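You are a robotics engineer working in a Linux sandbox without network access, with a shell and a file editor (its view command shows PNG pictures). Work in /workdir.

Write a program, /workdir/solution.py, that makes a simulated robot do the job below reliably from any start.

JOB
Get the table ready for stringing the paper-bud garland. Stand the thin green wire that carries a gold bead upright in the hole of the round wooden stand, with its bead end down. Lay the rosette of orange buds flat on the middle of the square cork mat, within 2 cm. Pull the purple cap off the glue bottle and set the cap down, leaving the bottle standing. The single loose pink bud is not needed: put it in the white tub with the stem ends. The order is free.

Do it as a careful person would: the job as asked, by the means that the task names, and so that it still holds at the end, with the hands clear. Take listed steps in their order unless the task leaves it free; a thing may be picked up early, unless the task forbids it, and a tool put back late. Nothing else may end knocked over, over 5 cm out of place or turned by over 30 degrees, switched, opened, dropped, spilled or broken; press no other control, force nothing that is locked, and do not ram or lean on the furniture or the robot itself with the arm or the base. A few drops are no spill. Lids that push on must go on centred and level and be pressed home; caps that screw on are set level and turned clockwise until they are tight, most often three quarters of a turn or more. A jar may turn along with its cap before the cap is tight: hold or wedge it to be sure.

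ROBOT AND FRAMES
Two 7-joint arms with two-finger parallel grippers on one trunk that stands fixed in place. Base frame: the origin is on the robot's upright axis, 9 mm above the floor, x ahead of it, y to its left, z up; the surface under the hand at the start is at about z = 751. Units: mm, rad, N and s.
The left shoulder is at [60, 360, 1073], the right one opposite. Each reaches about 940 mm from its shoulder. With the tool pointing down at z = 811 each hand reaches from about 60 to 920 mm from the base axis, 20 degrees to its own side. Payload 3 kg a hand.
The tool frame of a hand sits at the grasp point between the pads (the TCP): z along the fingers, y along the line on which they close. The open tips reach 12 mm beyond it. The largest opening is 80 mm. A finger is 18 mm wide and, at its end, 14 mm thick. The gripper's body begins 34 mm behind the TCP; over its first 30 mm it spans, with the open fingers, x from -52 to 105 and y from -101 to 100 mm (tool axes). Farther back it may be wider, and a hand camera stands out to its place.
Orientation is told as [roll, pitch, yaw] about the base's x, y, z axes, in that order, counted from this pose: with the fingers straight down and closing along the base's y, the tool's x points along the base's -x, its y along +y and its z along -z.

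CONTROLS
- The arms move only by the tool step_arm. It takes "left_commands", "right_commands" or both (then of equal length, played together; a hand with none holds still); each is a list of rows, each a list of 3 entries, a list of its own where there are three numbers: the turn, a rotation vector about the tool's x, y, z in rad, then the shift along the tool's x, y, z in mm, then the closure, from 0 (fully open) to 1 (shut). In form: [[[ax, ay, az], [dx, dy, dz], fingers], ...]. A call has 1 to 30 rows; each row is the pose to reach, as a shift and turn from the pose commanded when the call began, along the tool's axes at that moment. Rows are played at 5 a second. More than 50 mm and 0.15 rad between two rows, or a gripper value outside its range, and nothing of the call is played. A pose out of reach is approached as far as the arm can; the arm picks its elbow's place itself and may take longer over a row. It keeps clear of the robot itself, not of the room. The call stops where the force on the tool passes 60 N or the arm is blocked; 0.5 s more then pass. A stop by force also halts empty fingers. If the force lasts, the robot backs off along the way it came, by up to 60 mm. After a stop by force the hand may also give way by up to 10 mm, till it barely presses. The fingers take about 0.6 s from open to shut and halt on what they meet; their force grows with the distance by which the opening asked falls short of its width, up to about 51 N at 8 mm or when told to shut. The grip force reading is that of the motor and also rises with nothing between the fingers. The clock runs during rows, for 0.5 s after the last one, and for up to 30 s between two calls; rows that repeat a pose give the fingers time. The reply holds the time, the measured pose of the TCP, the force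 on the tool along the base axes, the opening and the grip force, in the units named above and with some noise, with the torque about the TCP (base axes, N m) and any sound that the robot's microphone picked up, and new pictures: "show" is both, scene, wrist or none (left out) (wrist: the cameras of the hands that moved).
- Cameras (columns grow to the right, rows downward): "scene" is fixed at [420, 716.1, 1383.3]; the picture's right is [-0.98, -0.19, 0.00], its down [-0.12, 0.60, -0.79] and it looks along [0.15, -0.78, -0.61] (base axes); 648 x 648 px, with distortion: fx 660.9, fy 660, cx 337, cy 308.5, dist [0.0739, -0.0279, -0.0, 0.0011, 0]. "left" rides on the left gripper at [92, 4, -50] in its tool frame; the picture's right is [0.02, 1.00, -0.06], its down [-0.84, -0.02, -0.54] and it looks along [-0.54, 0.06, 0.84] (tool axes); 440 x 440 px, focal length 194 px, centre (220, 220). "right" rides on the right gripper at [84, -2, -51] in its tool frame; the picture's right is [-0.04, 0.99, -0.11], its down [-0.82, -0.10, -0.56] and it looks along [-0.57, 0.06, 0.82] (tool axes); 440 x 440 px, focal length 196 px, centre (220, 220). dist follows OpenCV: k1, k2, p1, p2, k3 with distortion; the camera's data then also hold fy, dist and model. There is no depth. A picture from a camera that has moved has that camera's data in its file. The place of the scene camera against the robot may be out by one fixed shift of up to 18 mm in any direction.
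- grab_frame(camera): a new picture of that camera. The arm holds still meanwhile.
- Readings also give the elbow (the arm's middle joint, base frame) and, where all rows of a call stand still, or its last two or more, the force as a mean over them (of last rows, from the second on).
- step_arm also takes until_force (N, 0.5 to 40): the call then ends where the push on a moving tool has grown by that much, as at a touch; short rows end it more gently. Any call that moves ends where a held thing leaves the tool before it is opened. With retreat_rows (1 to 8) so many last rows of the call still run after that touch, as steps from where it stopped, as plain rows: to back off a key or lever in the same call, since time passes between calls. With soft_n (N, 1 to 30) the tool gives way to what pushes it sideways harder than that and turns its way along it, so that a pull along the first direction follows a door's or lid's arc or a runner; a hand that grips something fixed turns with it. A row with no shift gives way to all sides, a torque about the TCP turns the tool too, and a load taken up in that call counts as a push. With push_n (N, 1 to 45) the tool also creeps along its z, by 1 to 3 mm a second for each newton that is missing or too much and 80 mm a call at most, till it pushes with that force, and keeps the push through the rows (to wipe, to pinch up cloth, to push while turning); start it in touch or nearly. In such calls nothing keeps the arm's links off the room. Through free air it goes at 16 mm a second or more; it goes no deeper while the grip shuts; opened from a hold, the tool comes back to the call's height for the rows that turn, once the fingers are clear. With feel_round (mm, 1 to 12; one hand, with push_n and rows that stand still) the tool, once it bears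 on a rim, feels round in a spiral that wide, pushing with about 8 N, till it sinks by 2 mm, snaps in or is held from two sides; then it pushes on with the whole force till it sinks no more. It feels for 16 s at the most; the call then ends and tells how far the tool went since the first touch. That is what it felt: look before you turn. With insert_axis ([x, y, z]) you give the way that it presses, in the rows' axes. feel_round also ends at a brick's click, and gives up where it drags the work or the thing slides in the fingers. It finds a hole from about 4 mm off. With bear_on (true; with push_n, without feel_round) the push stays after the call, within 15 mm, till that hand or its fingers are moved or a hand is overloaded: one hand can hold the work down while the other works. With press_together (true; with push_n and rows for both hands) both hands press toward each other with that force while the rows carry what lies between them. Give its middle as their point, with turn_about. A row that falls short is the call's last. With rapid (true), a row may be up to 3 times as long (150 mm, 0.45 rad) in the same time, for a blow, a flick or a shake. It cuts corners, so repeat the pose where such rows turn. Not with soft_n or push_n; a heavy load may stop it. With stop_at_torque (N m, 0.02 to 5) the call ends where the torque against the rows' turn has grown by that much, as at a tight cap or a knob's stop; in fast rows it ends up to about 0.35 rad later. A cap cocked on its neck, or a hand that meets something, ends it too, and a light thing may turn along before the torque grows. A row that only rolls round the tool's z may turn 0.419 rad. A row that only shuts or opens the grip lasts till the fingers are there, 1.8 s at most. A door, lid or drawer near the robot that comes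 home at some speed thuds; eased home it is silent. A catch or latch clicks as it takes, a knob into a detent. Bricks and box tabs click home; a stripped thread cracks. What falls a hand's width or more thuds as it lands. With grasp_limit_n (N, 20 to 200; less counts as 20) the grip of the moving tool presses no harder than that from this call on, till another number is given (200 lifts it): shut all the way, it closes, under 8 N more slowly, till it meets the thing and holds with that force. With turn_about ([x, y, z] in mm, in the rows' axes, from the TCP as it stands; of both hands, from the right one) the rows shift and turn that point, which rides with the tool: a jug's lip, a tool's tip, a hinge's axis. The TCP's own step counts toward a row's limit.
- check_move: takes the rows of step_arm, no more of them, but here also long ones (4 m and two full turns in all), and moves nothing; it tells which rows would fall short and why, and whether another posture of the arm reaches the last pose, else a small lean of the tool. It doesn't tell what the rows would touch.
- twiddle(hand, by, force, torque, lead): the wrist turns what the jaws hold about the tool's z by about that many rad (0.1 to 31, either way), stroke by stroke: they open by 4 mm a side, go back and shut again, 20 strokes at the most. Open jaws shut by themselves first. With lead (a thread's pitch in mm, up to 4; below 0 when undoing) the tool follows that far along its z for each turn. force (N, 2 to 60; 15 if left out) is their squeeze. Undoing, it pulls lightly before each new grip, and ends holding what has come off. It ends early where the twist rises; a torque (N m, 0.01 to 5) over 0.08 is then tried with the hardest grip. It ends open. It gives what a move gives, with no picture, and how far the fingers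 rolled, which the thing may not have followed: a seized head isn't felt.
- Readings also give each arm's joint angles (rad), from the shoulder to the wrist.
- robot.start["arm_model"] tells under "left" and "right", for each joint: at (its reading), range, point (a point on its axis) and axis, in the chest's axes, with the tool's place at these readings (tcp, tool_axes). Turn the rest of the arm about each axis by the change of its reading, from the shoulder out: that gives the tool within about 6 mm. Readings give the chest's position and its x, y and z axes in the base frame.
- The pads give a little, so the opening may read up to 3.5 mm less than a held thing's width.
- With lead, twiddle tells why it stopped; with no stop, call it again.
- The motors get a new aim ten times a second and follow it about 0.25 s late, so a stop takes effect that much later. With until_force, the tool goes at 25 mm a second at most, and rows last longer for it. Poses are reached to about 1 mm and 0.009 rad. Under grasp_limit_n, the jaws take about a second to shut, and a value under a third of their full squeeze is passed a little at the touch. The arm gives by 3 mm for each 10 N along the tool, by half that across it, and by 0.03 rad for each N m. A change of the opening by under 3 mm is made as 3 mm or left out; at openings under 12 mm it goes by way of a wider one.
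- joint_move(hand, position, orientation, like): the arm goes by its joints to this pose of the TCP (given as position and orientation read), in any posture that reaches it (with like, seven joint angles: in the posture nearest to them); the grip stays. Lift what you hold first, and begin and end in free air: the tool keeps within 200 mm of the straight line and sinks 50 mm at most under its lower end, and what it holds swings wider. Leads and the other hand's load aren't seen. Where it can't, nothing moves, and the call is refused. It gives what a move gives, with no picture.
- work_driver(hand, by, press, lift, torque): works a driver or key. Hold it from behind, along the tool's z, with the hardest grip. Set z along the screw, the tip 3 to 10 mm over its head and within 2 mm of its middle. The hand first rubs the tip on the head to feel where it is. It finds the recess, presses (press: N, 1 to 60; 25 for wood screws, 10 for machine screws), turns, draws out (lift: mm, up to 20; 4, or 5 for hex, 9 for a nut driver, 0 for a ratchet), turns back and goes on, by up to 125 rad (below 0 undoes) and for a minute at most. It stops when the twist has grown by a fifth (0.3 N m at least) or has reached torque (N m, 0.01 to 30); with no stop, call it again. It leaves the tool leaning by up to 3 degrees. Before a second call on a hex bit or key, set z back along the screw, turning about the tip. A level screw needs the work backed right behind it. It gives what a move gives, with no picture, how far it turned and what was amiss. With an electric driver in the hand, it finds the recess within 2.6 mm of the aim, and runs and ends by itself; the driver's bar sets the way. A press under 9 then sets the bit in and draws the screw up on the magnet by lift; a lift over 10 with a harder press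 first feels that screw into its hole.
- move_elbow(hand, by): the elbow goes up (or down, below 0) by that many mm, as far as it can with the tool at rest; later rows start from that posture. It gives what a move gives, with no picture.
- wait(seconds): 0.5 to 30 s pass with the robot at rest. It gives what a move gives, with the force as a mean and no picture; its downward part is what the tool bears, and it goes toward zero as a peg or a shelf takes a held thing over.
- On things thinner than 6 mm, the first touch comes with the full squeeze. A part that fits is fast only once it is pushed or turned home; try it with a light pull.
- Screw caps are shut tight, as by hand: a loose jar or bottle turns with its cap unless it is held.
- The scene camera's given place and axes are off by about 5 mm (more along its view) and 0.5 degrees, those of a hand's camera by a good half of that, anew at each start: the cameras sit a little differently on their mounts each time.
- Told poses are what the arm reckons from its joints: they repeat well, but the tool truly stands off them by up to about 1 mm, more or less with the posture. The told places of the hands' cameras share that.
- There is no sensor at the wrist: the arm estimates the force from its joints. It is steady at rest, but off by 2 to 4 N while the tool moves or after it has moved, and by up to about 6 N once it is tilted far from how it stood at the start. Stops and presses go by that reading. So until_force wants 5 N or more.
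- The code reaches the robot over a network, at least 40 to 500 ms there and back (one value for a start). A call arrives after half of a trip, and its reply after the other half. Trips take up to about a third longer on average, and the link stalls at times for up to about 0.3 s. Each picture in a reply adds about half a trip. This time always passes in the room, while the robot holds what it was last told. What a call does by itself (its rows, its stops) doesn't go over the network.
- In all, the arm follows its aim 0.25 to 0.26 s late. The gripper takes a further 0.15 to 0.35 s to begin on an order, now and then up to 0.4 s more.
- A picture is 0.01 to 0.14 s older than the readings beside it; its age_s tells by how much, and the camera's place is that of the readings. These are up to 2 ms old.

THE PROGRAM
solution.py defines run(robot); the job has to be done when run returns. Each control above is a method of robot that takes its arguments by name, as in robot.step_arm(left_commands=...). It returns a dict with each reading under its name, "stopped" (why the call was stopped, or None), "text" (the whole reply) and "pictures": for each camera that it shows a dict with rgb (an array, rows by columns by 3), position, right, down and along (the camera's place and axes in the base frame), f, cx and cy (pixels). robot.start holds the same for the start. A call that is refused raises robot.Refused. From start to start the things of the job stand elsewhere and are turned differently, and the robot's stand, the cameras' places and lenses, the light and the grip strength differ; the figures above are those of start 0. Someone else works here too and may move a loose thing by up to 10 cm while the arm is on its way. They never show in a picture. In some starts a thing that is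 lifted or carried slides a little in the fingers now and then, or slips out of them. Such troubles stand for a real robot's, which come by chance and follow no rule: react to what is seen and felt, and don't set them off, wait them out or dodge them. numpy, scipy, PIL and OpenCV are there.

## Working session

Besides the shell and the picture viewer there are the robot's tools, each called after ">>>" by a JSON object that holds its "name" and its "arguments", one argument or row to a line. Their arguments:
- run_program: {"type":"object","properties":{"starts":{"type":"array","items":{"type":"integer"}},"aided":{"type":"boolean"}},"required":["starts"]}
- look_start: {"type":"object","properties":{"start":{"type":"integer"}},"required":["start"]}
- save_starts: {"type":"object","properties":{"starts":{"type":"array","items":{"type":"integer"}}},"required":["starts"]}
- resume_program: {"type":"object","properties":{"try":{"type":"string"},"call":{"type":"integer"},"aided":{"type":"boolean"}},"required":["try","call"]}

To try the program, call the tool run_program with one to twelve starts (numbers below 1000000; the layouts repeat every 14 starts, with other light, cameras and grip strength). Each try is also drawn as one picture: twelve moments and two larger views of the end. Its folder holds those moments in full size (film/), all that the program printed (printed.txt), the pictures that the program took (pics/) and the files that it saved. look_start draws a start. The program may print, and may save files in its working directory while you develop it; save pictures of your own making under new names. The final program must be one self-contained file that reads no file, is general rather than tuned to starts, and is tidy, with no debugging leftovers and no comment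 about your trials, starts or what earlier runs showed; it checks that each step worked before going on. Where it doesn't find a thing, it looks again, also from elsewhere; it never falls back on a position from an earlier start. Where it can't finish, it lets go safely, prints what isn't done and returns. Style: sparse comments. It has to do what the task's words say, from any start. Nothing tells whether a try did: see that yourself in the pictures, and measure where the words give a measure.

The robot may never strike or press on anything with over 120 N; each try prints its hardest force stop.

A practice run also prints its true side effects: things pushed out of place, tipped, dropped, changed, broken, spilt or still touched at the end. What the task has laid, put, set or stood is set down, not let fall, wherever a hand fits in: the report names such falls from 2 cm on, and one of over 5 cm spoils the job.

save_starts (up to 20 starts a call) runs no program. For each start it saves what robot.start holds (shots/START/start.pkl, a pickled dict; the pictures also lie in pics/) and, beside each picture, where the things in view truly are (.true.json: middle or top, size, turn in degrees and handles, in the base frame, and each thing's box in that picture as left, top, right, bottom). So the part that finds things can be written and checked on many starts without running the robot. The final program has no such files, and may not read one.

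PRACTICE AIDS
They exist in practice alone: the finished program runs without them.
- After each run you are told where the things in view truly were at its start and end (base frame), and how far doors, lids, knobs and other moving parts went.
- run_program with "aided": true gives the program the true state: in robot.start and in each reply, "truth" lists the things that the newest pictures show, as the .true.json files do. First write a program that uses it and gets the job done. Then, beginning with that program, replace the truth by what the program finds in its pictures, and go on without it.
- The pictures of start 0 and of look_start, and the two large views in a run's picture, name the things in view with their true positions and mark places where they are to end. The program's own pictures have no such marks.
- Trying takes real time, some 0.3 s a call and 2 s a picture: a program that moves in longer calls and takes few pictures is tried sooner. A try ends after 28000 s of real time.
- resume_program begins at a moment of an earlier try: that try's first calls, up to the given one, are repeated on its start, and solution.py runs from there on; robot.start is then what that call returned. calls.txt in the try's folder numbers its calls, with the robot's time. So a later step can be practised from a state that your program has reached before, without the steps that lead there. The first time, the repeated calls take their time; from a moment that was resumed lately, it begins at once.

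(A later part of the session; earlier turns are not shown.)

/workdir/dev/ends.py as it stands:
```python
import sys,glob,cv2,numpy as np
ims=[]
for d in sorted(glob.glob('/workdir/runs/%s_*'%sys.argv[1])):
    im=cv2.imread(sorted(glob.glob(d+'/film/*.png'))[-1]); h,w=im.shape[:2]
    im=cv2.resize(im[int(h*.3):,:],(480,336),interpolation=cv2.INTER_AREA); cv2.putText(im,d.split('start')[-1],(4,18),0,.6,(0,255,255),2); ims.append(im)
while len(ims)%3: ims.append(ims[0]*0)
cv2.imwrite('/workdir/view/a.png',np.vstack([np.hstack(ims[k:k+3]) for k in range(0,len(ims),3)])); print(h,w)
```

View /workdir/view/b.png

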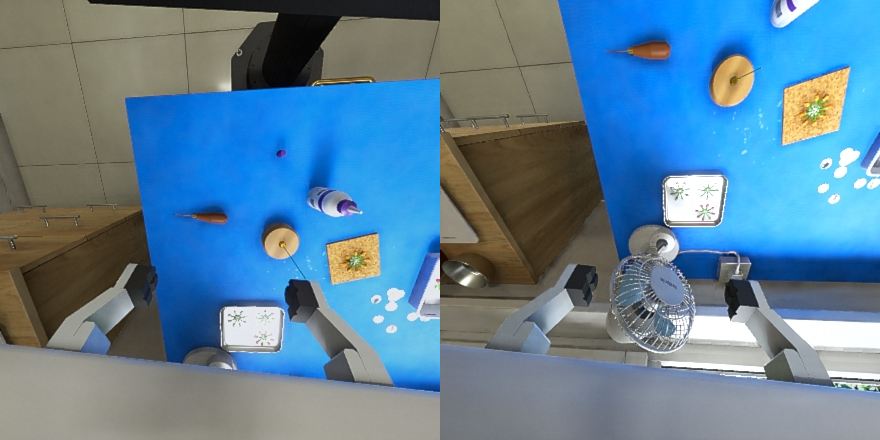

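>>> {"name": "run_program", "arguments": {
  "starts": [233,234,235,236,237,238,239,240,241,242,243,244],
  "aided": false
}}

```text
start 233: the program ran to its end; ended at 392 s after 197 calls; force stops 0; side effects: none; picture: runs/070_start233/film.png
truly, at the start (base frame, mm): garland wire middle [455.0, 17.0, 764.0], turned -107.0 degrees; wire stand middle [604.0, -267.0, 774.0], turned -1.0 degrees; bud rosette middle [420.0, -132.0, 764.0], turned -96.0 degrees; cork mat top [630.0, -95.0, 766.0], turned -99.0 degrees; glue bottle middle [520.0, -74.0, 822.0], turned 98.0 degrees; dyed paper bud middle [553.0, 314.0, 763.0], turned 89.0 degrees; white tub middle [675.0, 89.0, 776.0], turned -70.0 degrees; glue cap middle [520.0, -74.0, 876.0], turned 98.0 degrees; medium-stemmed paper bud middle [751.0, 236.0, 768.0], turned 54.0 degrees; long-stemmed paper bud middle [769.0, 217.0, 767.0], turned -20.0 degrees; medium-stemmed paper bud middle [773.0, 224.0, 768.0], turned -40.0 degrees; short-stemmed paper bud middle [787.0, 178.0, 768.0], turned -114.0 degrees; medium-stemmed paper bud middle [771.0, 279.0, 768.0], turned -75.0 degrees; short-stemmed paper bud middle [809.0, 180.0, 768.0], turned -25.0 degrees; short-stemmed paper bud middle [809.0, 171.0, 768.0], turned 147.0 degrees; short-stemmed paper bud middle [829.0, 171.0, 770.0], turned -13.0 degrees
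truly, at the end (base frame, mm): garland wire middle [606.0, -267.0, 835.0], turned 73.0 degrees; wire stand middle [605.0, -267.0, 774.0], turned -1.0 degrees; bud rosette middle [630.0, -96.0, 770.0], turned 53.0 degrees; cork mat top [631.0, -94.0, 766.0], turned -99.0 degrees; glue bottle middle [521.0, -75.0, 822.0], turned 97.0 degrees; dyed paper bud middle [682.0, 97.0, 764.0], turned 51.0 degrees; white tub middle [675.0, 89.0, 776.0], turned -70.0 degrees; awl middle [562.0, -418.0, 767.0], turned -95.0 degrees; steel dish middle [680.0, 451.0, 773.0], turned -95.0 degrees
truly, parts that move: desk fan vanes turns from 0 (shut) to 180 (open) degrees: 0 at the start, 0 to 0 on the way, 0 at the end; thread drawer slides from 0 (shut) to 300 (open) mm: 0 at the start, 0 to 0 on the way, 0 at the end
The table is ready.

start 234: the program ran to its end; ended at 310 s after 173 calls; force stops 0; side effects: none; picture: runs/070_start234/film.png
truly, at the start (base frame, mm): garland wire middle [479.0, 90.0, 772.0], turned -83.0 degrees; wire stand middle [938.0, 143.0, 782.0], turned 125.0 degrees; bud rosette middle [586.0, 7.0, 772.0], turned 89.0 degrees; cork mat top [687.0, 11.0, 774.0], turned -99.0 degrees; glue bottle middle [612.0, -124.0, 830.0], turned -11.0 degrees; dyed paper bud middle [568.0, 226.0, 771.0], turned 120.0 degrees; white tub middle [709.0, 190.0, 784.0], turned -74.0 degrees; glue cap middle [612.0, -124.0, 884.0], turned -11.0 degrees; awl middle [657.0, -317.0, 775.0], turned -86.0 degrees; cork mat middle [687.0, 11.0, 771.0], turned -96.0 degrees; medium-stemmed paper bud middle [735.0, 359.0, 776.0], turned 64.0 degrees; bud rosette middle [855.0, -205.0, 776.0], turned -69.0 degrees; bud rosette middle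 [850.0, -139.0, 776.0], turned -86.0 degrees; long-stemmed paper bud middle [756.0, 344.0, 775.0], turned -11.0 degrees; medium-stemmed paper bud middle [759.0, 350.0, 776.0], turned -30.0 degrees; medium-stemmed paper bud middle [748.0, 405.0, 776.0], turned -66.0 degrees
truly, at the end (base frame, mm): garland wire middle [938.0, 141.0, 843.0], turned 43.0 degrees; wire stand middle [937.0, 141.0, 782.0], turned 125.0 degrees; bud rosette middle [687.0, 12.0, 778.0], turned 68.0 degrees; cork mat top [687.0, 11.0, 774.0], turned -99.0 degrees; glue bottle middle [612.0, -124.0, 830.0], turned -11.0 degrees; dyed paper bud middle [698.0, 180.0, 772.0], turned -133.0 degrees; white tub middle [709.0, 189.0, 784.0], turned -74.0 degrees; steel dish middle [630.0, 559.0, 782.0], turned -86.0 degrees
truly, parts that move: desk fan vanes turns from 0 (shut) to 180 (open) degrees: 0 at the start, 0 to 0 on the way, 0 at the end; desk fan speed dial turns from 0 (shut) to 120 (open) degrees: 0 at the start, 0 to 0 on the way, 0 at the end
The table is ready.

start 235: the program ran to its end; ended at 316 s after 188 calls; force stops 0; side effects: none; picture: runs/070_start235/film.png
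truly, at the start (base frame, mm): garland wire middle [387.0, 82.0, 764.0], turned -100.0 degrees; wire stand middle [843.0, -60.0, 774.0], turned -76.0 degrees; bud rosette middle [397.0, -120.0, 764.0], turned 109.0 degrees; cork mat top [594.0, 10.0, 766.0], turned -88.0 degrees; glue bottle middle [600.0, -110.0, 822.0], turned -12.0 degrees; dyed paper bud middle [541.0, 341.0, 763.0], turned 50.0 degrees; white tub middle [626.0, 215.0, 776.0], turned -88.0 degrees; glue cap middle [600.0, -110.0, 876.0], turned -12.0 degrees; medium-stemmed paper bud middle [684.0, 339.0, 768.0], turned 59.0 degrees; long-stemmed paper bud middle [703.0, 322.0, 768.0], turned -15.0 degrees; printed card disc middle [654.0, 126.0, 761.0], turned -47.0 degrees; medium-stemmed paper bud middle [707.0, 329.0, 768.0], turned -35.0 degrees; short-stemmed paper bud middle [725.0, 284.0, 768.0], turned -109.0 degrees; medium-stemmed paper bud middle [700.0, 384.0, 768.0], turned -70.0 degrees; white card disc middle [687.0, 119.0, 761.0], turned -91.0 degrees; short-stemmed paper bud middle [747.0, 288.0, 768.0], turned -20.0 degrees
truly, at the end (base frame, mm): garland wire middle [844.0, -60.0, 835.0], turned 38.0 degrees; wire stand middle [843.0, -60.0, 774.0], turned -76.0 degrees; bud rosette middle [595.0, 9.0, 770.0], turned 137.0 degrees; cork mat top [593.0, 11.0, 766.0], turned -88.0 degrees; glue bottle middle [600.0, -110.0, 822.0], turned -12.0 degrees; dyed paper bud middle [638.0, 223.0, 764.0], turned 31.0 degrees; white tub middle [626.0, 215.0, 776.0], turned -88.0 degrees; steel dish middle [594.0, 547.0, 774.0], turned -90.0 degrees; awl middle [554.0, -329.0, 768.0], turned -90.0 degrees; printed card strip middle [620.0, 697.0, 761.0], turned -86.0 degrees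; medium-stemmed paper bud middle [696.0, 411.0, 768.0], turned -41.0 degrees
truly, parts that move: desk fan vanes turns from 0 (shut) to 180 (open) degrees: 0 at the start, 0 to 0 on the way, 0 at the end
The table is ready.

start 236: the program ran to its end; ended at 398 s after 258 calls; force stops 0; side effects: none; picture: runs/070_start236/film.png
truly, at the start (base frame, mm): garland wire middle [464.0, 136.0, 765.0], turned -89.0 degrees; wire stand middle [851.0, 52.0, 775.0], turned -100.0 degrees; bud rosette middle [443.0, 11.0, 765.0], turned 97.0 degrees; cork mat top [658.0, 70.0, 767.0], turned -76.0 degrees; glue bottle middle [752.0, -287.0, 823.0], turned 159.0 degrees; dyed paper bud middle [394.0, 450.0, 763.0], turned 47.0 degrees; white tub middle [673.0, 289.0, 777.0], turned -93.0 degrees; glue cap middle [752.0, -287.0, 877.0], turned 159.0 degrees; awl middle [661.0, -258.0, 768.0], turned -84.0 degrees; medium-stemmed paper bud middle [712.0, 421.0, 768.0], turned 66.0 degrees; long-stemmed paper bud middle [733.0, 406.0, 768.0], turned -8.0 degrees; medium-stemmed paper bud middle [736.0, 413.0, 768.0], turned -28.0 degrees; medium-stemmed paper bud middle [722.0, 467.0, 769.0], turned -64.0 degrees; short-stemmed paper bud middle [759.0, 371.0, 769.0], turned -102.0 degrees; medium-stemmed paper bud middle [715.0, 494.0, 769.0], turned -34.0 degrees; long-stemmed paper bud middle [731.0, 470.0, 768.0], turned 140.0 degrees
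truly, at the end (base frame, mm): garland wire middle [851.0, 53.0, 835.0], turned 44.0 degrees; wire stand middle [851.0, 53.0, 775.0], turned -100.0 degrees; bud rosette middle [657.0, 70.0, 771.0], turned 90.0 degrees; cork mat top [658.0, 70.0, 767.0], turned -76.0 degrees; glue bottle middle [753.0, -287.0, 823.0], turned 159.0 degrees; dyed paper bud middle [680.0, 296.0, 765.0], turned 56.0 degrees; white tub middle [674.0, 289.0, 777.0], turned -93.0 degrees; steel dish middle [598.0, 617.0, 775.0], turned -84.0 degrees; medium-stemmed paper bud middle [715.0, 494.0, 769.0], turned -34.0 degrees
truly, parts that move: desk fan vanes turns from 0 (shut) to 180 (open) degrees: 0 at the start, 0 to 0 on the way, 0 at the end; paper drawer slides from 0 (shut) to 300 (open) mm: 0 at the start, 0 to 0 on the way, 0 at the end; desk fan speed dial turns from 0 (shut) to 120 (open) degrees: 0 at the start, 0 to 0 on the way, 0 at the end
The table is ready.

start 237: the program ran to its end; ended at 642 s after 431 calls; force stops 0; side effects: none; picture: runs/070_start237/film.png
truly, at the start (base frame, mm): garland wire middle [303.0, -11.0, 772.0], turned -79.0 degrees; wire stand middle [516.0, -205.0, 782.0], turned 60.0 degrees; bud rosette middle [345.0, -230.0, 772.0], turned 97.0 degrees; cork mat top [506.0, -81.0, 774.0], turned -92.0 degrees; glue bottle middle [807.0, -136.0, 830.0], turned -83.0 degrees; dyed paper bud middle [507.0, 204.0, 770.0], turned -50.0 degrees; white tub middle [541.0, 100.0, 784.0], turned -69.0 degrees; awl middle [470.0, -387.0, 775.0], turned -38.0 degrees; medium-stemmed paper bud middle [632.0, 276.0, 775.0], turned 72.0 degrees; medium-stemmed paper bud middle [615.0, 232.0, 775.0], turned -35.0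 degrees; long-stemmed paper bud middle [617.0, 289.0, 775.0], turned 132.0 degrees; medium-stemmed paper bud middle [645.0, 305.0, 778.0], turned -66.0 degrees; medium-stemmed paper bud middle [629.0, 324.0, 782.0], turned -121.0 degrees; medium-stemmed paper bud middle [645.0, 278.0, 775.0], turned -131.0 degrees; medium-stemmed paper bud middle [654.0, 266.0, 775.0], turned -151.0 degrees; long-stemmed paper bud middle [611.0, 225.0, 775.0], turned -15.0 degrees
truly, at the end (base frame, mm): garland wire middle [518.0, -205.0, 842.0], turned 164.0 degrees; wire stand middle [518.0, -205.0, 782.0], turned 60.0 degrees; bud rosette middle [504.0, -82.0, 778.0], turned 103.0 degrees; cork mat top [506.0, -81.0, 774.0], turned -92.0 degrees; glue bottle middle [808.0, -136.0, 830.0], turned -81.0 degrees; dyed paper bud middle [538.0, 91.0, 771.0], turned -99.0 degrees; white tub middle [542.0, 99.0, 784.0], turned -69.0 degrees; steel dish middle [504.0, 451.0, 782.0], turned -91.0 degrees; awl middle [470.0, -387.0, 775.0], turned -38.0 degrees; punch button middle [652.0, 523.0, 812.0], slid to -0.0 (shut 0.0, open 8.0); disc punch middle [666.0, 523.0, 788.0], turned -91.0 degrees; medium-stemmed paper bud middle [604.0, 314.0, 775.0], turned -41.0 degrees; long-stemmed paper bud middle [614.0, 340.0, 776.0], turned -163.0 degrees; long-stemmed paper bud middle [613.0, 335.0, 776.0], turned -176.0 degrees; long-stemmed paper bud middle [635.0, 347.0, 775.0], turned -111.0 degrees; medium-stemmed paper bud middle [629.0, 324.0, 782.0], turned -121.0 degrees
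truly, parts that move: desk fan vanes turns from 0 (shut) to 180 (open) degrees: 0 at the start, 0 to 0 on the way, 0 at the end; punch button slides from 0 (shut) to 8 (open) mm: -0 at the start, -0 to -0 on the way, -0 at the end; desk fan speed dial turns from 0 (shut) to 120 (open) degrees: 0 at the start, 0 to 0 on the way, 0 at the end
Could not pull the cap off and set it down: the bottle slid in the fingers.
Could not put the bottle back: the bottle slid in the fingers.
Could not put the bottle back: the bottle slid in the fingers.
Could not put the bottle back: the bottle slid in the fingers.
Could not put the bottle back: the bottle slid in the fingers.
The table is ready.

start 238: the program ran to its end; ended at 620 s after 391 calls; force stops 0; side effects: none; picture: runs/070_start238/film.png
truly, at the start (base frame, mm): garland wire middle [477.0, 67.0, 755.0], turned -72.0 degrees; wire stand middle [920.0, -63.0, 765.0], turned 115.0 degrees; bud rosette middle [568.0, -71.0, 755.0], turned -78.0 degrees; cork mat top [670.0, -25.0, 757.0], turned -91.0 degrees; glue bottle middle [809.0, -97.0, 813.0], turned 62.0 degrees; dyed paper bud middle [493.0, 314.0, 754.0], turned -68.0 degrees; white tub middle [713.0, 153.0, 767.0], turned -98.0 degrees; glue cap middle [809.0, -97.0, 867.0], turned 62.0 degrees; awl middle [618.0, -356.0, 758.0], turned -92.0 degrees; cork mat middle [670.0, -25.0, 754.0], turned -88.0 degrees; bud rosette middle [829.0, -200.0, 759.0], turned -92.0 degrees; bud rosette middle [827.0, -266.0, 759.0], turned -75.0 degrees; medium-stemmed paper bud middle [769.0, 307.0, 759.0], turned 57.0 degrees; white card disc middle [744.0, 71.0, 751.0], turned -99.0 degrees; white card disc middle [754.0, 64.0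, 752.0], turned -65.0 degrees
truly, at the end (base frame, mm): garland wire middle [910.0, -93.0, 826.0], turned 98.0 degrees; wire stand middle [911.0, -93.0, 765.0], turned 111.0 degrees; bud rosette middle [670.0, -24.0, 761.0], turned -43.0 degrees; cork mat top [670.0, -25.0, 757.0], turned -91.0 degrees; glue bottle middle [808.0, -94.0, 813.0], turned 64.0 degrees; dyed paper bud middle [719.0, 144.0, 755.0], turned -64.0 degrees; white tub middle [713.0, 153.0, 767.0], turned -98.0 degrees; awl middle [618.0, -356.0, 758.0], turned -92.0 degrees; steel dish middle [686.0, 518.0, 764.0], turned -92.0 degrees
truly, parts that move: desk fan vanes turns from 0 (shut) to 180 (open) degrees: 0 at the start, 0 to 0 on the way, 0 at the end; desk fan speed dial turns from 0 (shut) to 120 (open) degrees: 0 at the start, 0 to 0 on the way, 0 at the end
Could not stand the wire in its hole: the right hand stopped (right hand): the held thing left the tool.
The table is ready.

start 239: the program ran to its end; ended at 491 s after 294 calls; force stops 0; side effects: none; picture: runs/070_start239/film.png
truly, at the start (base frame, mm): garland wire middle [426.0, 105.0, 768.0], turned -102.0 degrees; wire stand middle [857.0, 15.0, 778.0], turned -86.0 degrees; bud rosette middle [391.0, -43.0, 768.0], turned 36.0 degrees; cork mat top [612.0, 15.0, 770.0], turned -79.0 degrees; glue bottle middle [749.0, -305.0, 826.0], turned 161.0 degrees; dyed paper bud middle [428.0, 307.0, 767.0], turned -49.0 degrees; white tub middle [639.0, 212.0, 780.0], turned -80.0 degrees; glue cap middle [749.0, -305.0, 880.0], turned 161.0 degrees; awl middle [588.0, -311.0, 772.0], turned -89.0 degrees; medium-stemmed paper bud middle [700.0, 360.0, 772.0], turned 61.0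 degrees; long-stemmed paper bud middle [719.0, 344.0, 772.0], turned -13.0 degrees; medium-stemmed paper bud middle [723.0, 351.0, 772.0], turned -33.0 degrees; short-stemmed paper bud middle [742.0, 307.0, 772.0], turned -107.0 degrees; medium-stemmed paper bud middle [714.0, 405.0, 772.0], turned -69.0 degrees; short-stemmed paper bud middle [763.0, 311.0, 772.0], turned -18.0 degrees; medium-stemmed paper bud middle [739.0, 395.0, 772.0], turned 74.0 degrees
truly, at the end (base frame, mm): garland wire middle [857.0, 15.0, 839.0], turned 51.0 degrees; wire stand middle [857.0, 15.0, 778.0], turned -86.0 degrees; bud rosette middle [613.0, 16.0, 774.0], turned 73.0 degrees; cork mat top [613.0, 15.0, 770.0], turned -79.0 degrees; glue bottle middle [748.0, -304.0, 826.0], turned 166.0 degrees; dyed paper bud middle [640.0, 203.0, 768.0], turned -80.0 degrees; white tub middle [639.0, 212.0, 780.0], turned -80.0 degrees; awl middle [587.0, -311.0, 771.0], turned -88.0 degrees; medium-stemmed paper bud middle [709.0, 433.0, 772.0], turned -39.0 degrees
truly, parts that move: desk fan vanes turns from 0 (shut) to 180 (open) degrees: 0 at the start, 0 to 0 on the way, 0 at the end; thread drawer slides from 0 (shut) to 300 (open) mm: 0 at the start, 0 to 0 on the way, 0 at the end; desk fan speed dial turns from 0 (shut) to 120 (open) degrees: 0 at the start, 0 to 0 on the way, 0 at the end
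Could not put the bottle back: the bottle slid in the fingers.
The table is ready.

start 240: the program ran to its end; ended at 574 s after 347 calls; force stops 0; side effects: none; picture: runs/070_start240/film.png
truly, at the start (base frame, mm): garland wire middle [465.0, 61.0, 771.0], turned -105.0 degrees; wire stand middle [912.0, -39.0, 780.0], turned 3.0 degrees; bud rosette middle [372.0, -15.0, 771.0], turned 68.0 degrees; cork mat top [672.0, -60.0, 772.0], turned -114.0 degrees; glue bottle middle [717.0, -254.0, 828.0], turned -129.0 degrees; dyed paper bud middle [598.0, 368.0, 769.0], turned 126.0 degrees; white tub middle [729.0, 119.0, 782.0], turned -86.0 degrees; glue cap middle [717.0, -254.0, 882.0], turned -129.0 degrees; awl middle [639.0, -397.0, 774.0], turned -148.0 degrees; bud rosette middle [804.0, -303.0, 775.0], turned -77.0 degrees; desk fan vanes middle [944.0, -368.0, 957.0], turned to 0.0 degrees (shut 0.0, open 180.0); bud rosette middle [808.0, -237.0, 775.0], turned -94.0 degrees; medium-stemmed paper bud middle [766.0, 272.0, 774.0], turned 55.0 degrees; steel tray middle [835.0, -272.0, 773.0], turned -94.0 degrees; long-stemmed paper bud middle [785.0, 254.0, 774.0], turned -19.0 degrees; medium-stemmed paper bud middle [789.0, 260.0, 774.0], turned -39.0 degrees
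truly, at the end (base frame, mm): garland wire middle [908.0, -57.0, 841.0], turned 118.0 degrees; wire stand middle [907.0, -56.0, 780.0], turned 7.0 degrees; bud rosette middle [673.0, -59.0, 777.0], turned 37.0 degrees; cork mat top [672.0, -60.0, 772.0], turned -114.0 degrees; glue bottle middle [717.0, -255.0, 828.0], turned -128.0 degrees; dyed paper bud middle [722.0, 130.0, 770.0], turned 124.0 degrees; white tub middle [729.0, 119.0, 782.0], turned -86.0 degrees; glue cap middle [579.0, -280.0, 778.0], turned -130.0 degrees; awl middle [640.0, -398.0, 774.0], turned -149.0 degrees; steel dish middle [691.0, 485.0, 779.0], turned -94.0 degrees
truly, parts that move: desk fan vanes turns from 0 (shut) to 180 (open) degrees: 0 at the start, 0 to 0 on the way, 0 at the end; thread drawer slides from 0 (shut) to 300 (open) mm: 0 at the start, 0 to 0 on the way, 0 at the end; paper drawer slides from 0 (shut) to 300 (open) mm: 57.4 at the start, 57.4 to 57.4 on the way, 57.4 at the end; desk fan speed dial turns from 0 (shut) to 120 (open) degrees: 0 at the start, 0 to 0 on the way, 0 at the end
Could not stand the wire in its hole: the wire has slipped in the fingers.
The table is ready.

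start 241: the program ran to its end; ended at 325 s after 206 calls; force stops 0; side effects: none; picture: runs/070_start241/film.png
truly, at the start (base frame, mm): garland wire middle [456.0, 92.0, 769.0], turned -104.0 degrees; wire stand middle [825.0, -27.0, 779.0], turned 11.0 degrees; bud rosette middle [592.0, -114.0, 769.0], turned 45.0 degrees; cork mat top [670.0, 22.0, 771.0], turned -95.0 degrees; glue bottle middle [672.0, -166.0, 827.0], turned -162.0 degrees; dyed paper bud middle [496.0, 396.0, 767.0], turned 109.0 degrees; white tub middle [699.0, 212.0, 781.0], turned -82.0 degrees; glue cap middle [672.0, -166.0, 880.0], turned -162.0 degrees; white card disc middle [723.0, 109.0, 765.0], turned -83.0 degrees; white card disc middle [756.0, 159.0, 765.0], turned -85.0 degrees; medium-stemmed paper bud middle [725.0, 370.0, 772.0], turned 65.0 degrees; long-stemmed paper bud middle [746.0, 355.0, 772.0], turned -9.0 degrees; medium-stemmed paper bud middle [749.0, 362.0, 772.0], turned -29.0 degrees; cork mat middle [670.0, 22.0, 768.0], turned -92.0 degrees; white card disc middle [762.0, 123.0, 765.0], turned -92.0 degrees; short-stemmed paper bud middle [771.0, 319.0, 773.0], turned -103.0 degrees
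truly, at the end (base frame, mm): garland wire middle [826.0, -28.0, 839.0], turned 41.0 degrees; wire stand middle [826.0, -29.0, 779.0], turned 11.0 degrees; bud rosette middle [671.0, 20.0, 775.0], turned 57.0 degrees; cork mat top [670.0, 22.0, 771.0], turned -95.0 degrees; glue bottle middle [673.0, -167.0, 827.0], turned -163.0 degrees; dyed paper bud middle [688.0, 204.0, 768.0], turned -143.0 degrees; white tub middle [699.0, 212.0, 781.0], turned -82.0 degrees; steel dish middle [615.0, 568.0, 777.0], turned -85.0 degrees
truly, parts that move: desk fan vanes turns from 0 (shut) to 180 (open) degrees: 0 at the start, 0 to 0 on the way, 0 at the end; desk fan speed dial turns from 0 (shut) to 120 (open) degrees: 0 at the start, 0 to 0 on the way, 0 at the end
The table is ready.

start 242: the program ran to its end; ended at 367 s after 228 calls; force stops 0; side effects: none; picture: runs/070_start242/film.png
truly, at the start (base frame, mm): garland wire middle [486.0, 52.0, 770.0], turned -86.0 degrees; wire stand middle [915.0, 20.0, 780.0], turned -117.0 degrees; bud rosette middle [449.0, -54.0, 770.0], turned 6.0 degrees; cork mat top [690.0, -24.0, 772.0], turned -98.0 degrees; glue bottle middle [643.0, -230.0, 828.0], turned 83.0 degrees; dyed paper bud middle [601.0, 242.0, 769.0], turned -126.0 degrees; white tub middle [713.0, 152.0, 782.0], turned -90.0 degrees; glue cap middle [643.0, -230.0, 882.0], turned 83.0 degrees; awl middle [661.0, -370.0, 774.0], turned -88.0 degrees; medium-stemmed paper bud middle [762.0, 302.0, 774.0], turned 62.0 degrees; cork mat middle [690.0, -24.0, 769.0], turned -95.0 degrees; long-stemmed paper bud middle [782.0, 287.0, 774.0], turned -12.0 degrees; medium-stemmed paper bud middle [786.0, 294.0, 774.0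], turned -32.0 degrees; medium-stemmed paper bud middle [776.0, 348.0, 774.0], turned -68.0 degrees; medium-stemmed paper bud middle [771.0, 375.0, 774.0], turned -38.0 degrees; short-stemmed paper bud middle [806.0, 250.0, 774.0], turned -106.0 degrees
truly, at the end (base frame, mm): garland wire middle [906.0, 51.0, 841.0], turned 37.0 degrees; wire stand middle [906.0, 51.0, 780.0], turned -114.0 degrees; bud rosette middle [691.0, -22.0, 776.0], turned 9.0 degrees; cork mat top [690.0, -24.0, 772.0], turned -98.0 degrees; glue bottle middle [643.0, -230.0, 828.0], turned 83.0 degrees; dyed paper bud middle [702.0, 145.0, 770.0], turned -148.0 degrees; white tub middle [713.0, 152.0, 782.0], turned -90.0 degrees; steel dish middle [663.0, 506.0, 780.0], turned -88.0 degrees; awl middle [661.0, -370.0, 774.0], turned -88.0 degrees
truly, parts that move: desk fan vanes turns from 0 (shut) to 180 (open) degrees: 0 at the start, 0 to 0 on the way, 0 at the end; desk fan speed dial turns from 0 (shut) to 120 (open) degrees: 0 at the start, 0 to 0 on the way, 0 at the end
The table is ready.

start 243: the program ran to its end; ended at 297 s after 185 calls; force stops 0; side effects: none; picture: runs/070_start243/film.png
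truly, at the start (base frame, mm): garland wire middle [403.0, 131.0, 772.0], turned -84.0 degrees; wire stand middle [585.0, -78.0, 782.0], turned -19.0 degrees; bud rosette middle [356.0, 35.0, 772.0], turned 160.0 degrees; cork mat top [617.0, 85.0, 774.0], turned -73.0 degrees; glue bottle middle [493.0, -19.0, 830.0], turned -78.0 degrees; dyed paper bud middle [522.0, 290.0, 770.0], turned -30.0 degrees; white tub middle [649.0, 270.0, 784.0], turned -87.0 degrees; glue cap middle [493.0, -19.0, 884.0], turned -78.0 degrees; awl middle [550.0, -247.0, 775.0], turned -88.0 degrees; medium-stemmed paper bud middle [686.0, 441.0, 775.0], turned 85.0 degrees; medium-stemmed paper bud middle [666.0, 511.0, 776.0], turned -15.0 degrees; medium-stemmed paper bud middle [681.0, 488.0, 776.0], turned -44.0 degrees; long-stemmed paper bud middle [711.0, 435.0, 775.0], turned 11.0 degrees; medium-stemmed paper bud middle [711.0, 442.0, 775.0], turned -9.0 degrees; medium-stemmed paper bud middle [683.0, 508.0, 775.0], turned -32.0 degrees; long-stemmed paper bud middle [688.0, 494.0, 775.0], turned 159.0 degrees
truly, at the end (base frame, mm): garland wire middle [587.0, -77.0, 842.0], turned 167.0 degrees; wire stand middle [586.0, -77.0, 782.0], turned -19.0 degrees; bud rosette middle [615.0, 85.0, 778.0], turned 170.0 degrees; cork mat top [617.0, 84.0, 774.0], turned -73.0 degrees; glue bottle middle [493.0, -19.0, 830.0], turned -78.0 degrees; dyed paper bud middle [657.0, 275.0, 772.0], turned 33.0 degrees; white tub middle [649.0, 270.0, 784.0], turned -87.0 degrees; steel dish middle [558.0, 610.0, 781.0], turned -24.0 degrees; medium-stemmed paper bud middle [666.0, 511.0, 776.0], turned -15.0 degrees; long-stemmed paper bud middle [662.0, 539.0, 776.0], turned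 -137.0 degrees; long-stemmed paper bud middle [664.0, 534.0, 776.0], turned -149.0 degrees; medium-stemmed paper bud middle [681.0, 488.0, 776.0], turned -44.0 degrees; medium-stemmed paper bud middle [683.0, 508.0, 775.0], turned -32.0 degrees; medium-stemmed paper bud middle [683.0, 532.0, 782.0], turned -94.0 degrees; medium-stemmed paper bud middle [690.0, 512.0, 775.0], turned -36.0 degrees; long-stemmed paper bud middle [680.0, 540.0, 779.0], turned -138.0 degrees
truly, parts that move: desk fan vanes turns from 0 (shut) to 180 (open) degrees: 0 at the start, 0 to 0 on the way, 0 at the end; thread drawer slides from 0 (shut) to 300 (open) mm: 36.1 at the start, 36.1 to 36.1 on the way, 36.1 at the end
The table is ready.

start 244: the program ran to its end; ended at 437 s after 275 calls; force stops 0; side effects: none; picture: runs/070_start244/film.png
truly, at the start (base frame, mm): garland wire middle [397.0, 49.0, 759.0], turned -74.0 degrees; wire stand middle [686.0, -168.0, 769.0], turned -90.0 degrees; bud rosette middle [448.0, -36.0, 759.0], turned -100.0 degrees; cork mat top [620.0, -48.0, 761.0], turned -107.0 degrees; glue bottle middle [704.0, -327.0, 817.0], turned -87.0 degrees; dyed paper bud middle [526.0, 229.0, 757.0], turned -129.0 degrees; white tub middle [651.0, 140.0, 771.0], turned -83.0 degrees; glue cap middle [704.0, -327.0, 870.0], turned -87.0 degrees; awl middle [644.0, -368.0, 762.0], turned -92.0 degrees; medium-stemmed paper bud middle [687.0, 300.0, 762.0], turned 61.0 degrees; long-stemmed paper bud middle [707.0, 284.0, 762.0], turned -13.0 degrees; medium-stemmed paper bud middle [711.0, 291.0, 762.0], turned -33.0 degrees; short-stemmed paper bud middle [731.0, 247.0, 763.0], turned -107.0 degrees; short-stemmed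 paper bud middle [752.0, 252.0, 762.0], turned -18.0 degrees; short-stemmed paper bud middle [752.0, 243.0, 763.0], turned 154.0 degrees; medium-stemmed paper bud middle [702.0, 346.0, 762.0], turned -68.0 degrees
truly, at the end (base frame, mm): garland wire middle [686.0, -168.0, 829.0], turned 66.0 degrees; wire stand middle [686.0, -168.0, 769.0], turned -90.0 degrees; bud rosette middle [620.0, -47.0, 765.0], turned -107.0 degrees; cork mat top [620.0, -48.0, 761.0], turned -107.0 degrees; glue bottle middle [704.0, -324.0, 817.0], turned -87.0 degrees; dyed paper bud middle [641.0, 132.0, 758.0], turned -143.0 degrees; white tub middle [651.0, 140.0, 771.0], turned -83.0 degrees; steel dish middle [589.0, 504.0, 769.0], turned -88.0 degrees; glue cap middle [561.0, -318.0, 767.0], turned -176.0 degrees; printed card strip middle [609.0, 655.0, 755.0], turned -84.0 degrees; awl middle [643.0, -368.0, 762.0], turned -91.0 degrees; punch button middle [734.0, 584.0, 799.0], slid to -0.0 (shut 0.0, open 8.0)
truly, parts that move: desk fan vanes turns from 0 (shut) to 180 (open) degrees: 0 at the start, 0 to 0 on the way, 0 at the end; punch button slides from 0 (shut) to 8 (open) mm: -0 at the start, -0 to -0 on the way, -0 at the end; desk fan speed dial turns from 0 (shut) to 120 (open) degrees: 0 at the start, 0 to 0 on the way, 0 at the end
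Could not pull the cap off and set it down: the bottle slid in the fingers.
The table is ready.
```

```bash
cd /workdir && sed -i "s/_right.png'))\[-1\]/_right.png'))[-2]/; s/\[:300\]/[40:340]/" dev/ends2.py && python dev/ends2.py 070 && python dev/ends.py 070; cmp solution.py runs/070_start244/solution.py && cmp solution.py runs/069_start212/solution.py && echo same; grep -nE "open\(['\"]|pickle|imwrite|imread|truth|import os|import sys|TODO|debug" solution.py; grep -n "#" solution.py | cut -c1-150
```

```text
400 640
same
22:# Nominal shapes; a profile lists (radius, height).
142:# ---------------------------------------------------------------- pictures
280:# ---------------------------------------------------------------- finding the things
602:# ---------------------------------------------------------------- the arms
661:# Balls that make up the forearm: toward the elbow, to the inner side, radius.
896:# ---------------------------------------------------------------- what is in the way
1125:# ---------------------------------------------------------------- keeping track of the table
1127:# Where the left hand looks from: x, y, height over the table, yaw, lean. The right hand mirrors it.
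1264:# ---------------------------------------------------------------- the job
1272:# The wire is held by its bead; in the tool's axes these are the bead's place and the way to the tip.
1278:# Taken with the opposite lean, its long end points ahead like a cane.
1284:# A fallen cap is taken aslant, with its middle at this place in the tool, and stood up by leaning the other way.
1352:    # Getting about
1502:    # Taking small things from the table
1542:        # A fallen wire has just been seen from all sides; a single picture would add nothing to that.
1602:    # The bud and the rosette
1627:    # Moving the bottle
1731:    # The cap
1852:    # The wire
1867:        # The height of clutter is only guessed, and the hand comes down on it by feel.
1993:    # The whole
```

View /workdir/view/a.png

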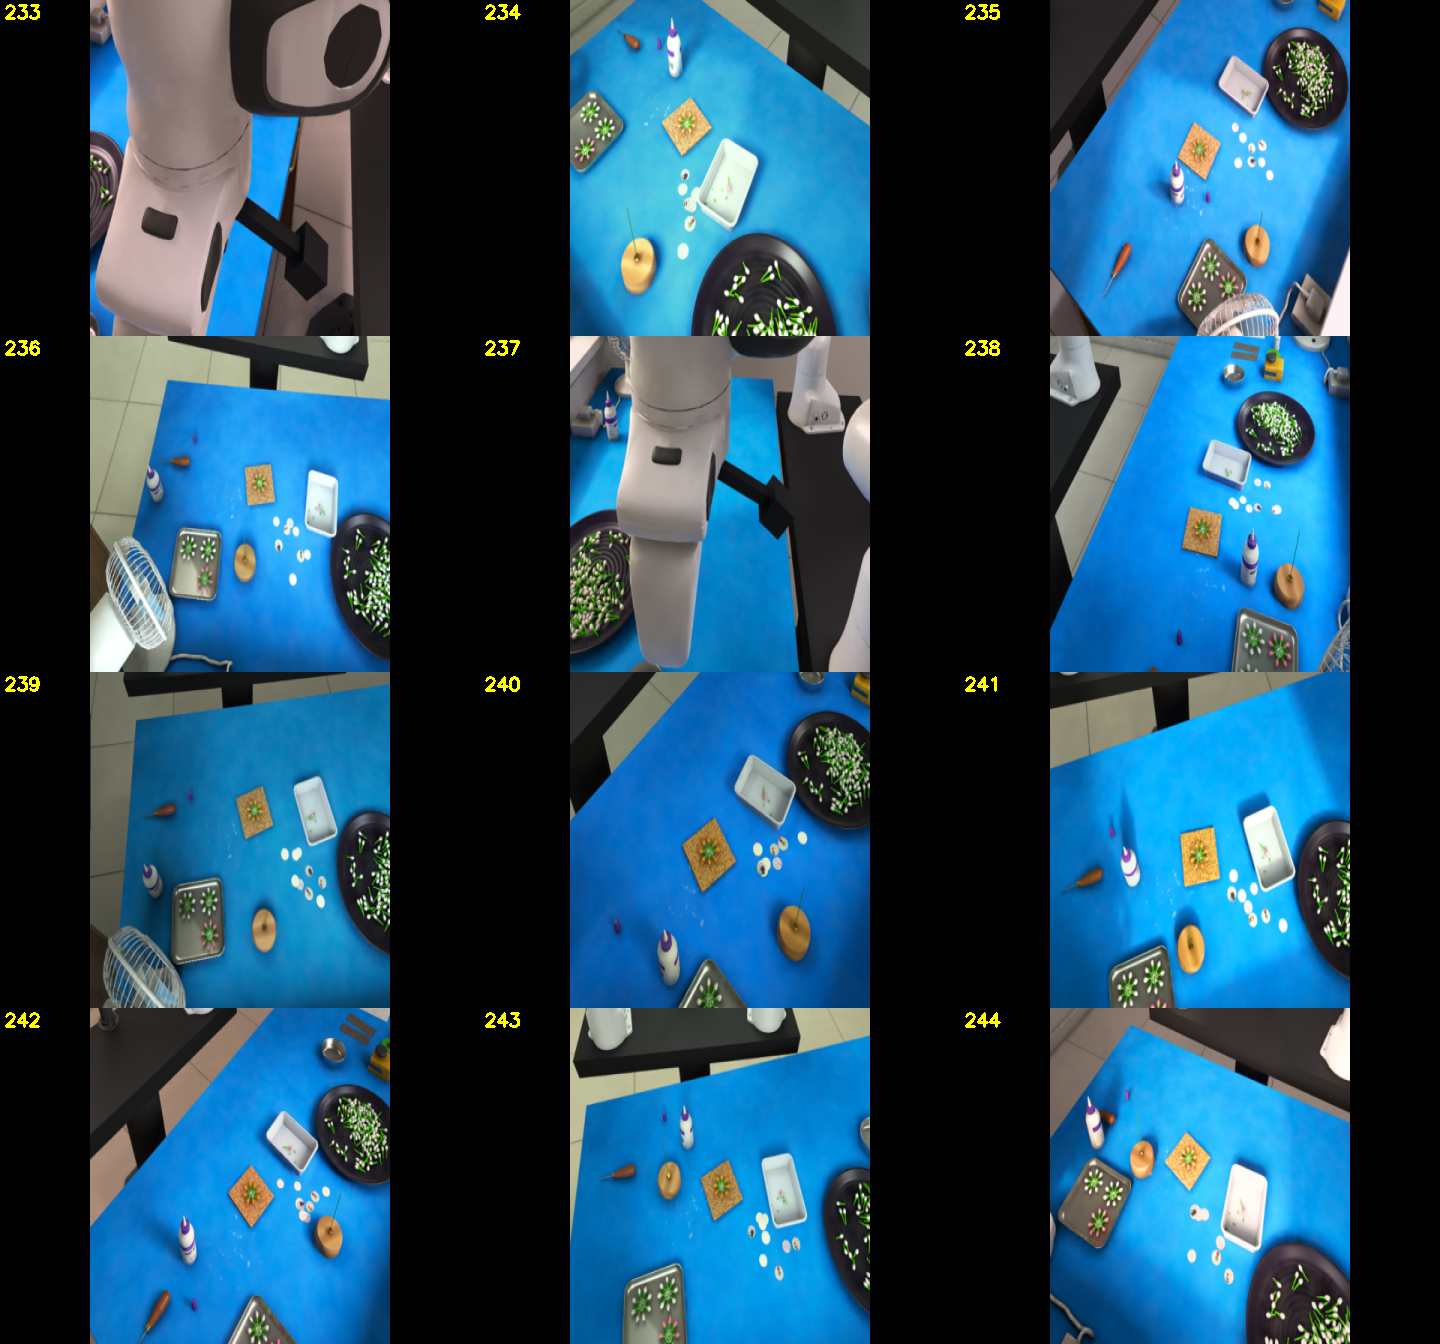

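View /workdir/view/b.png

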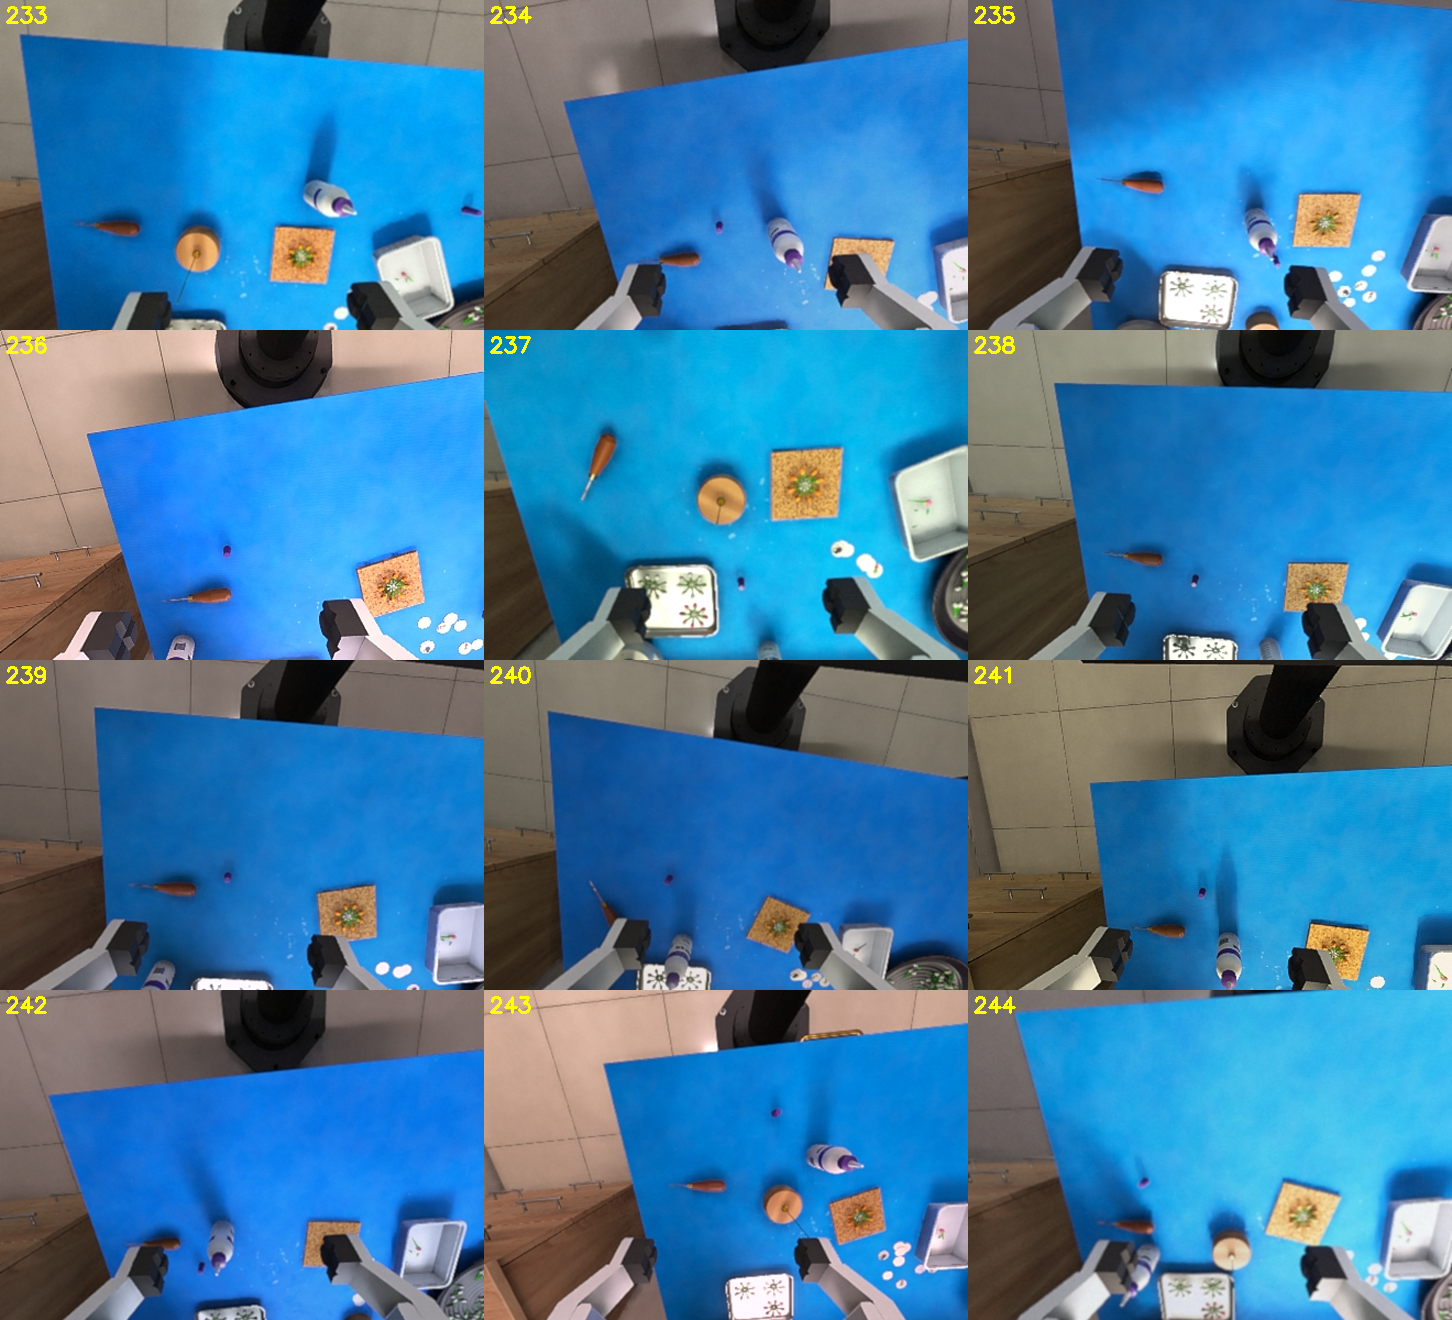

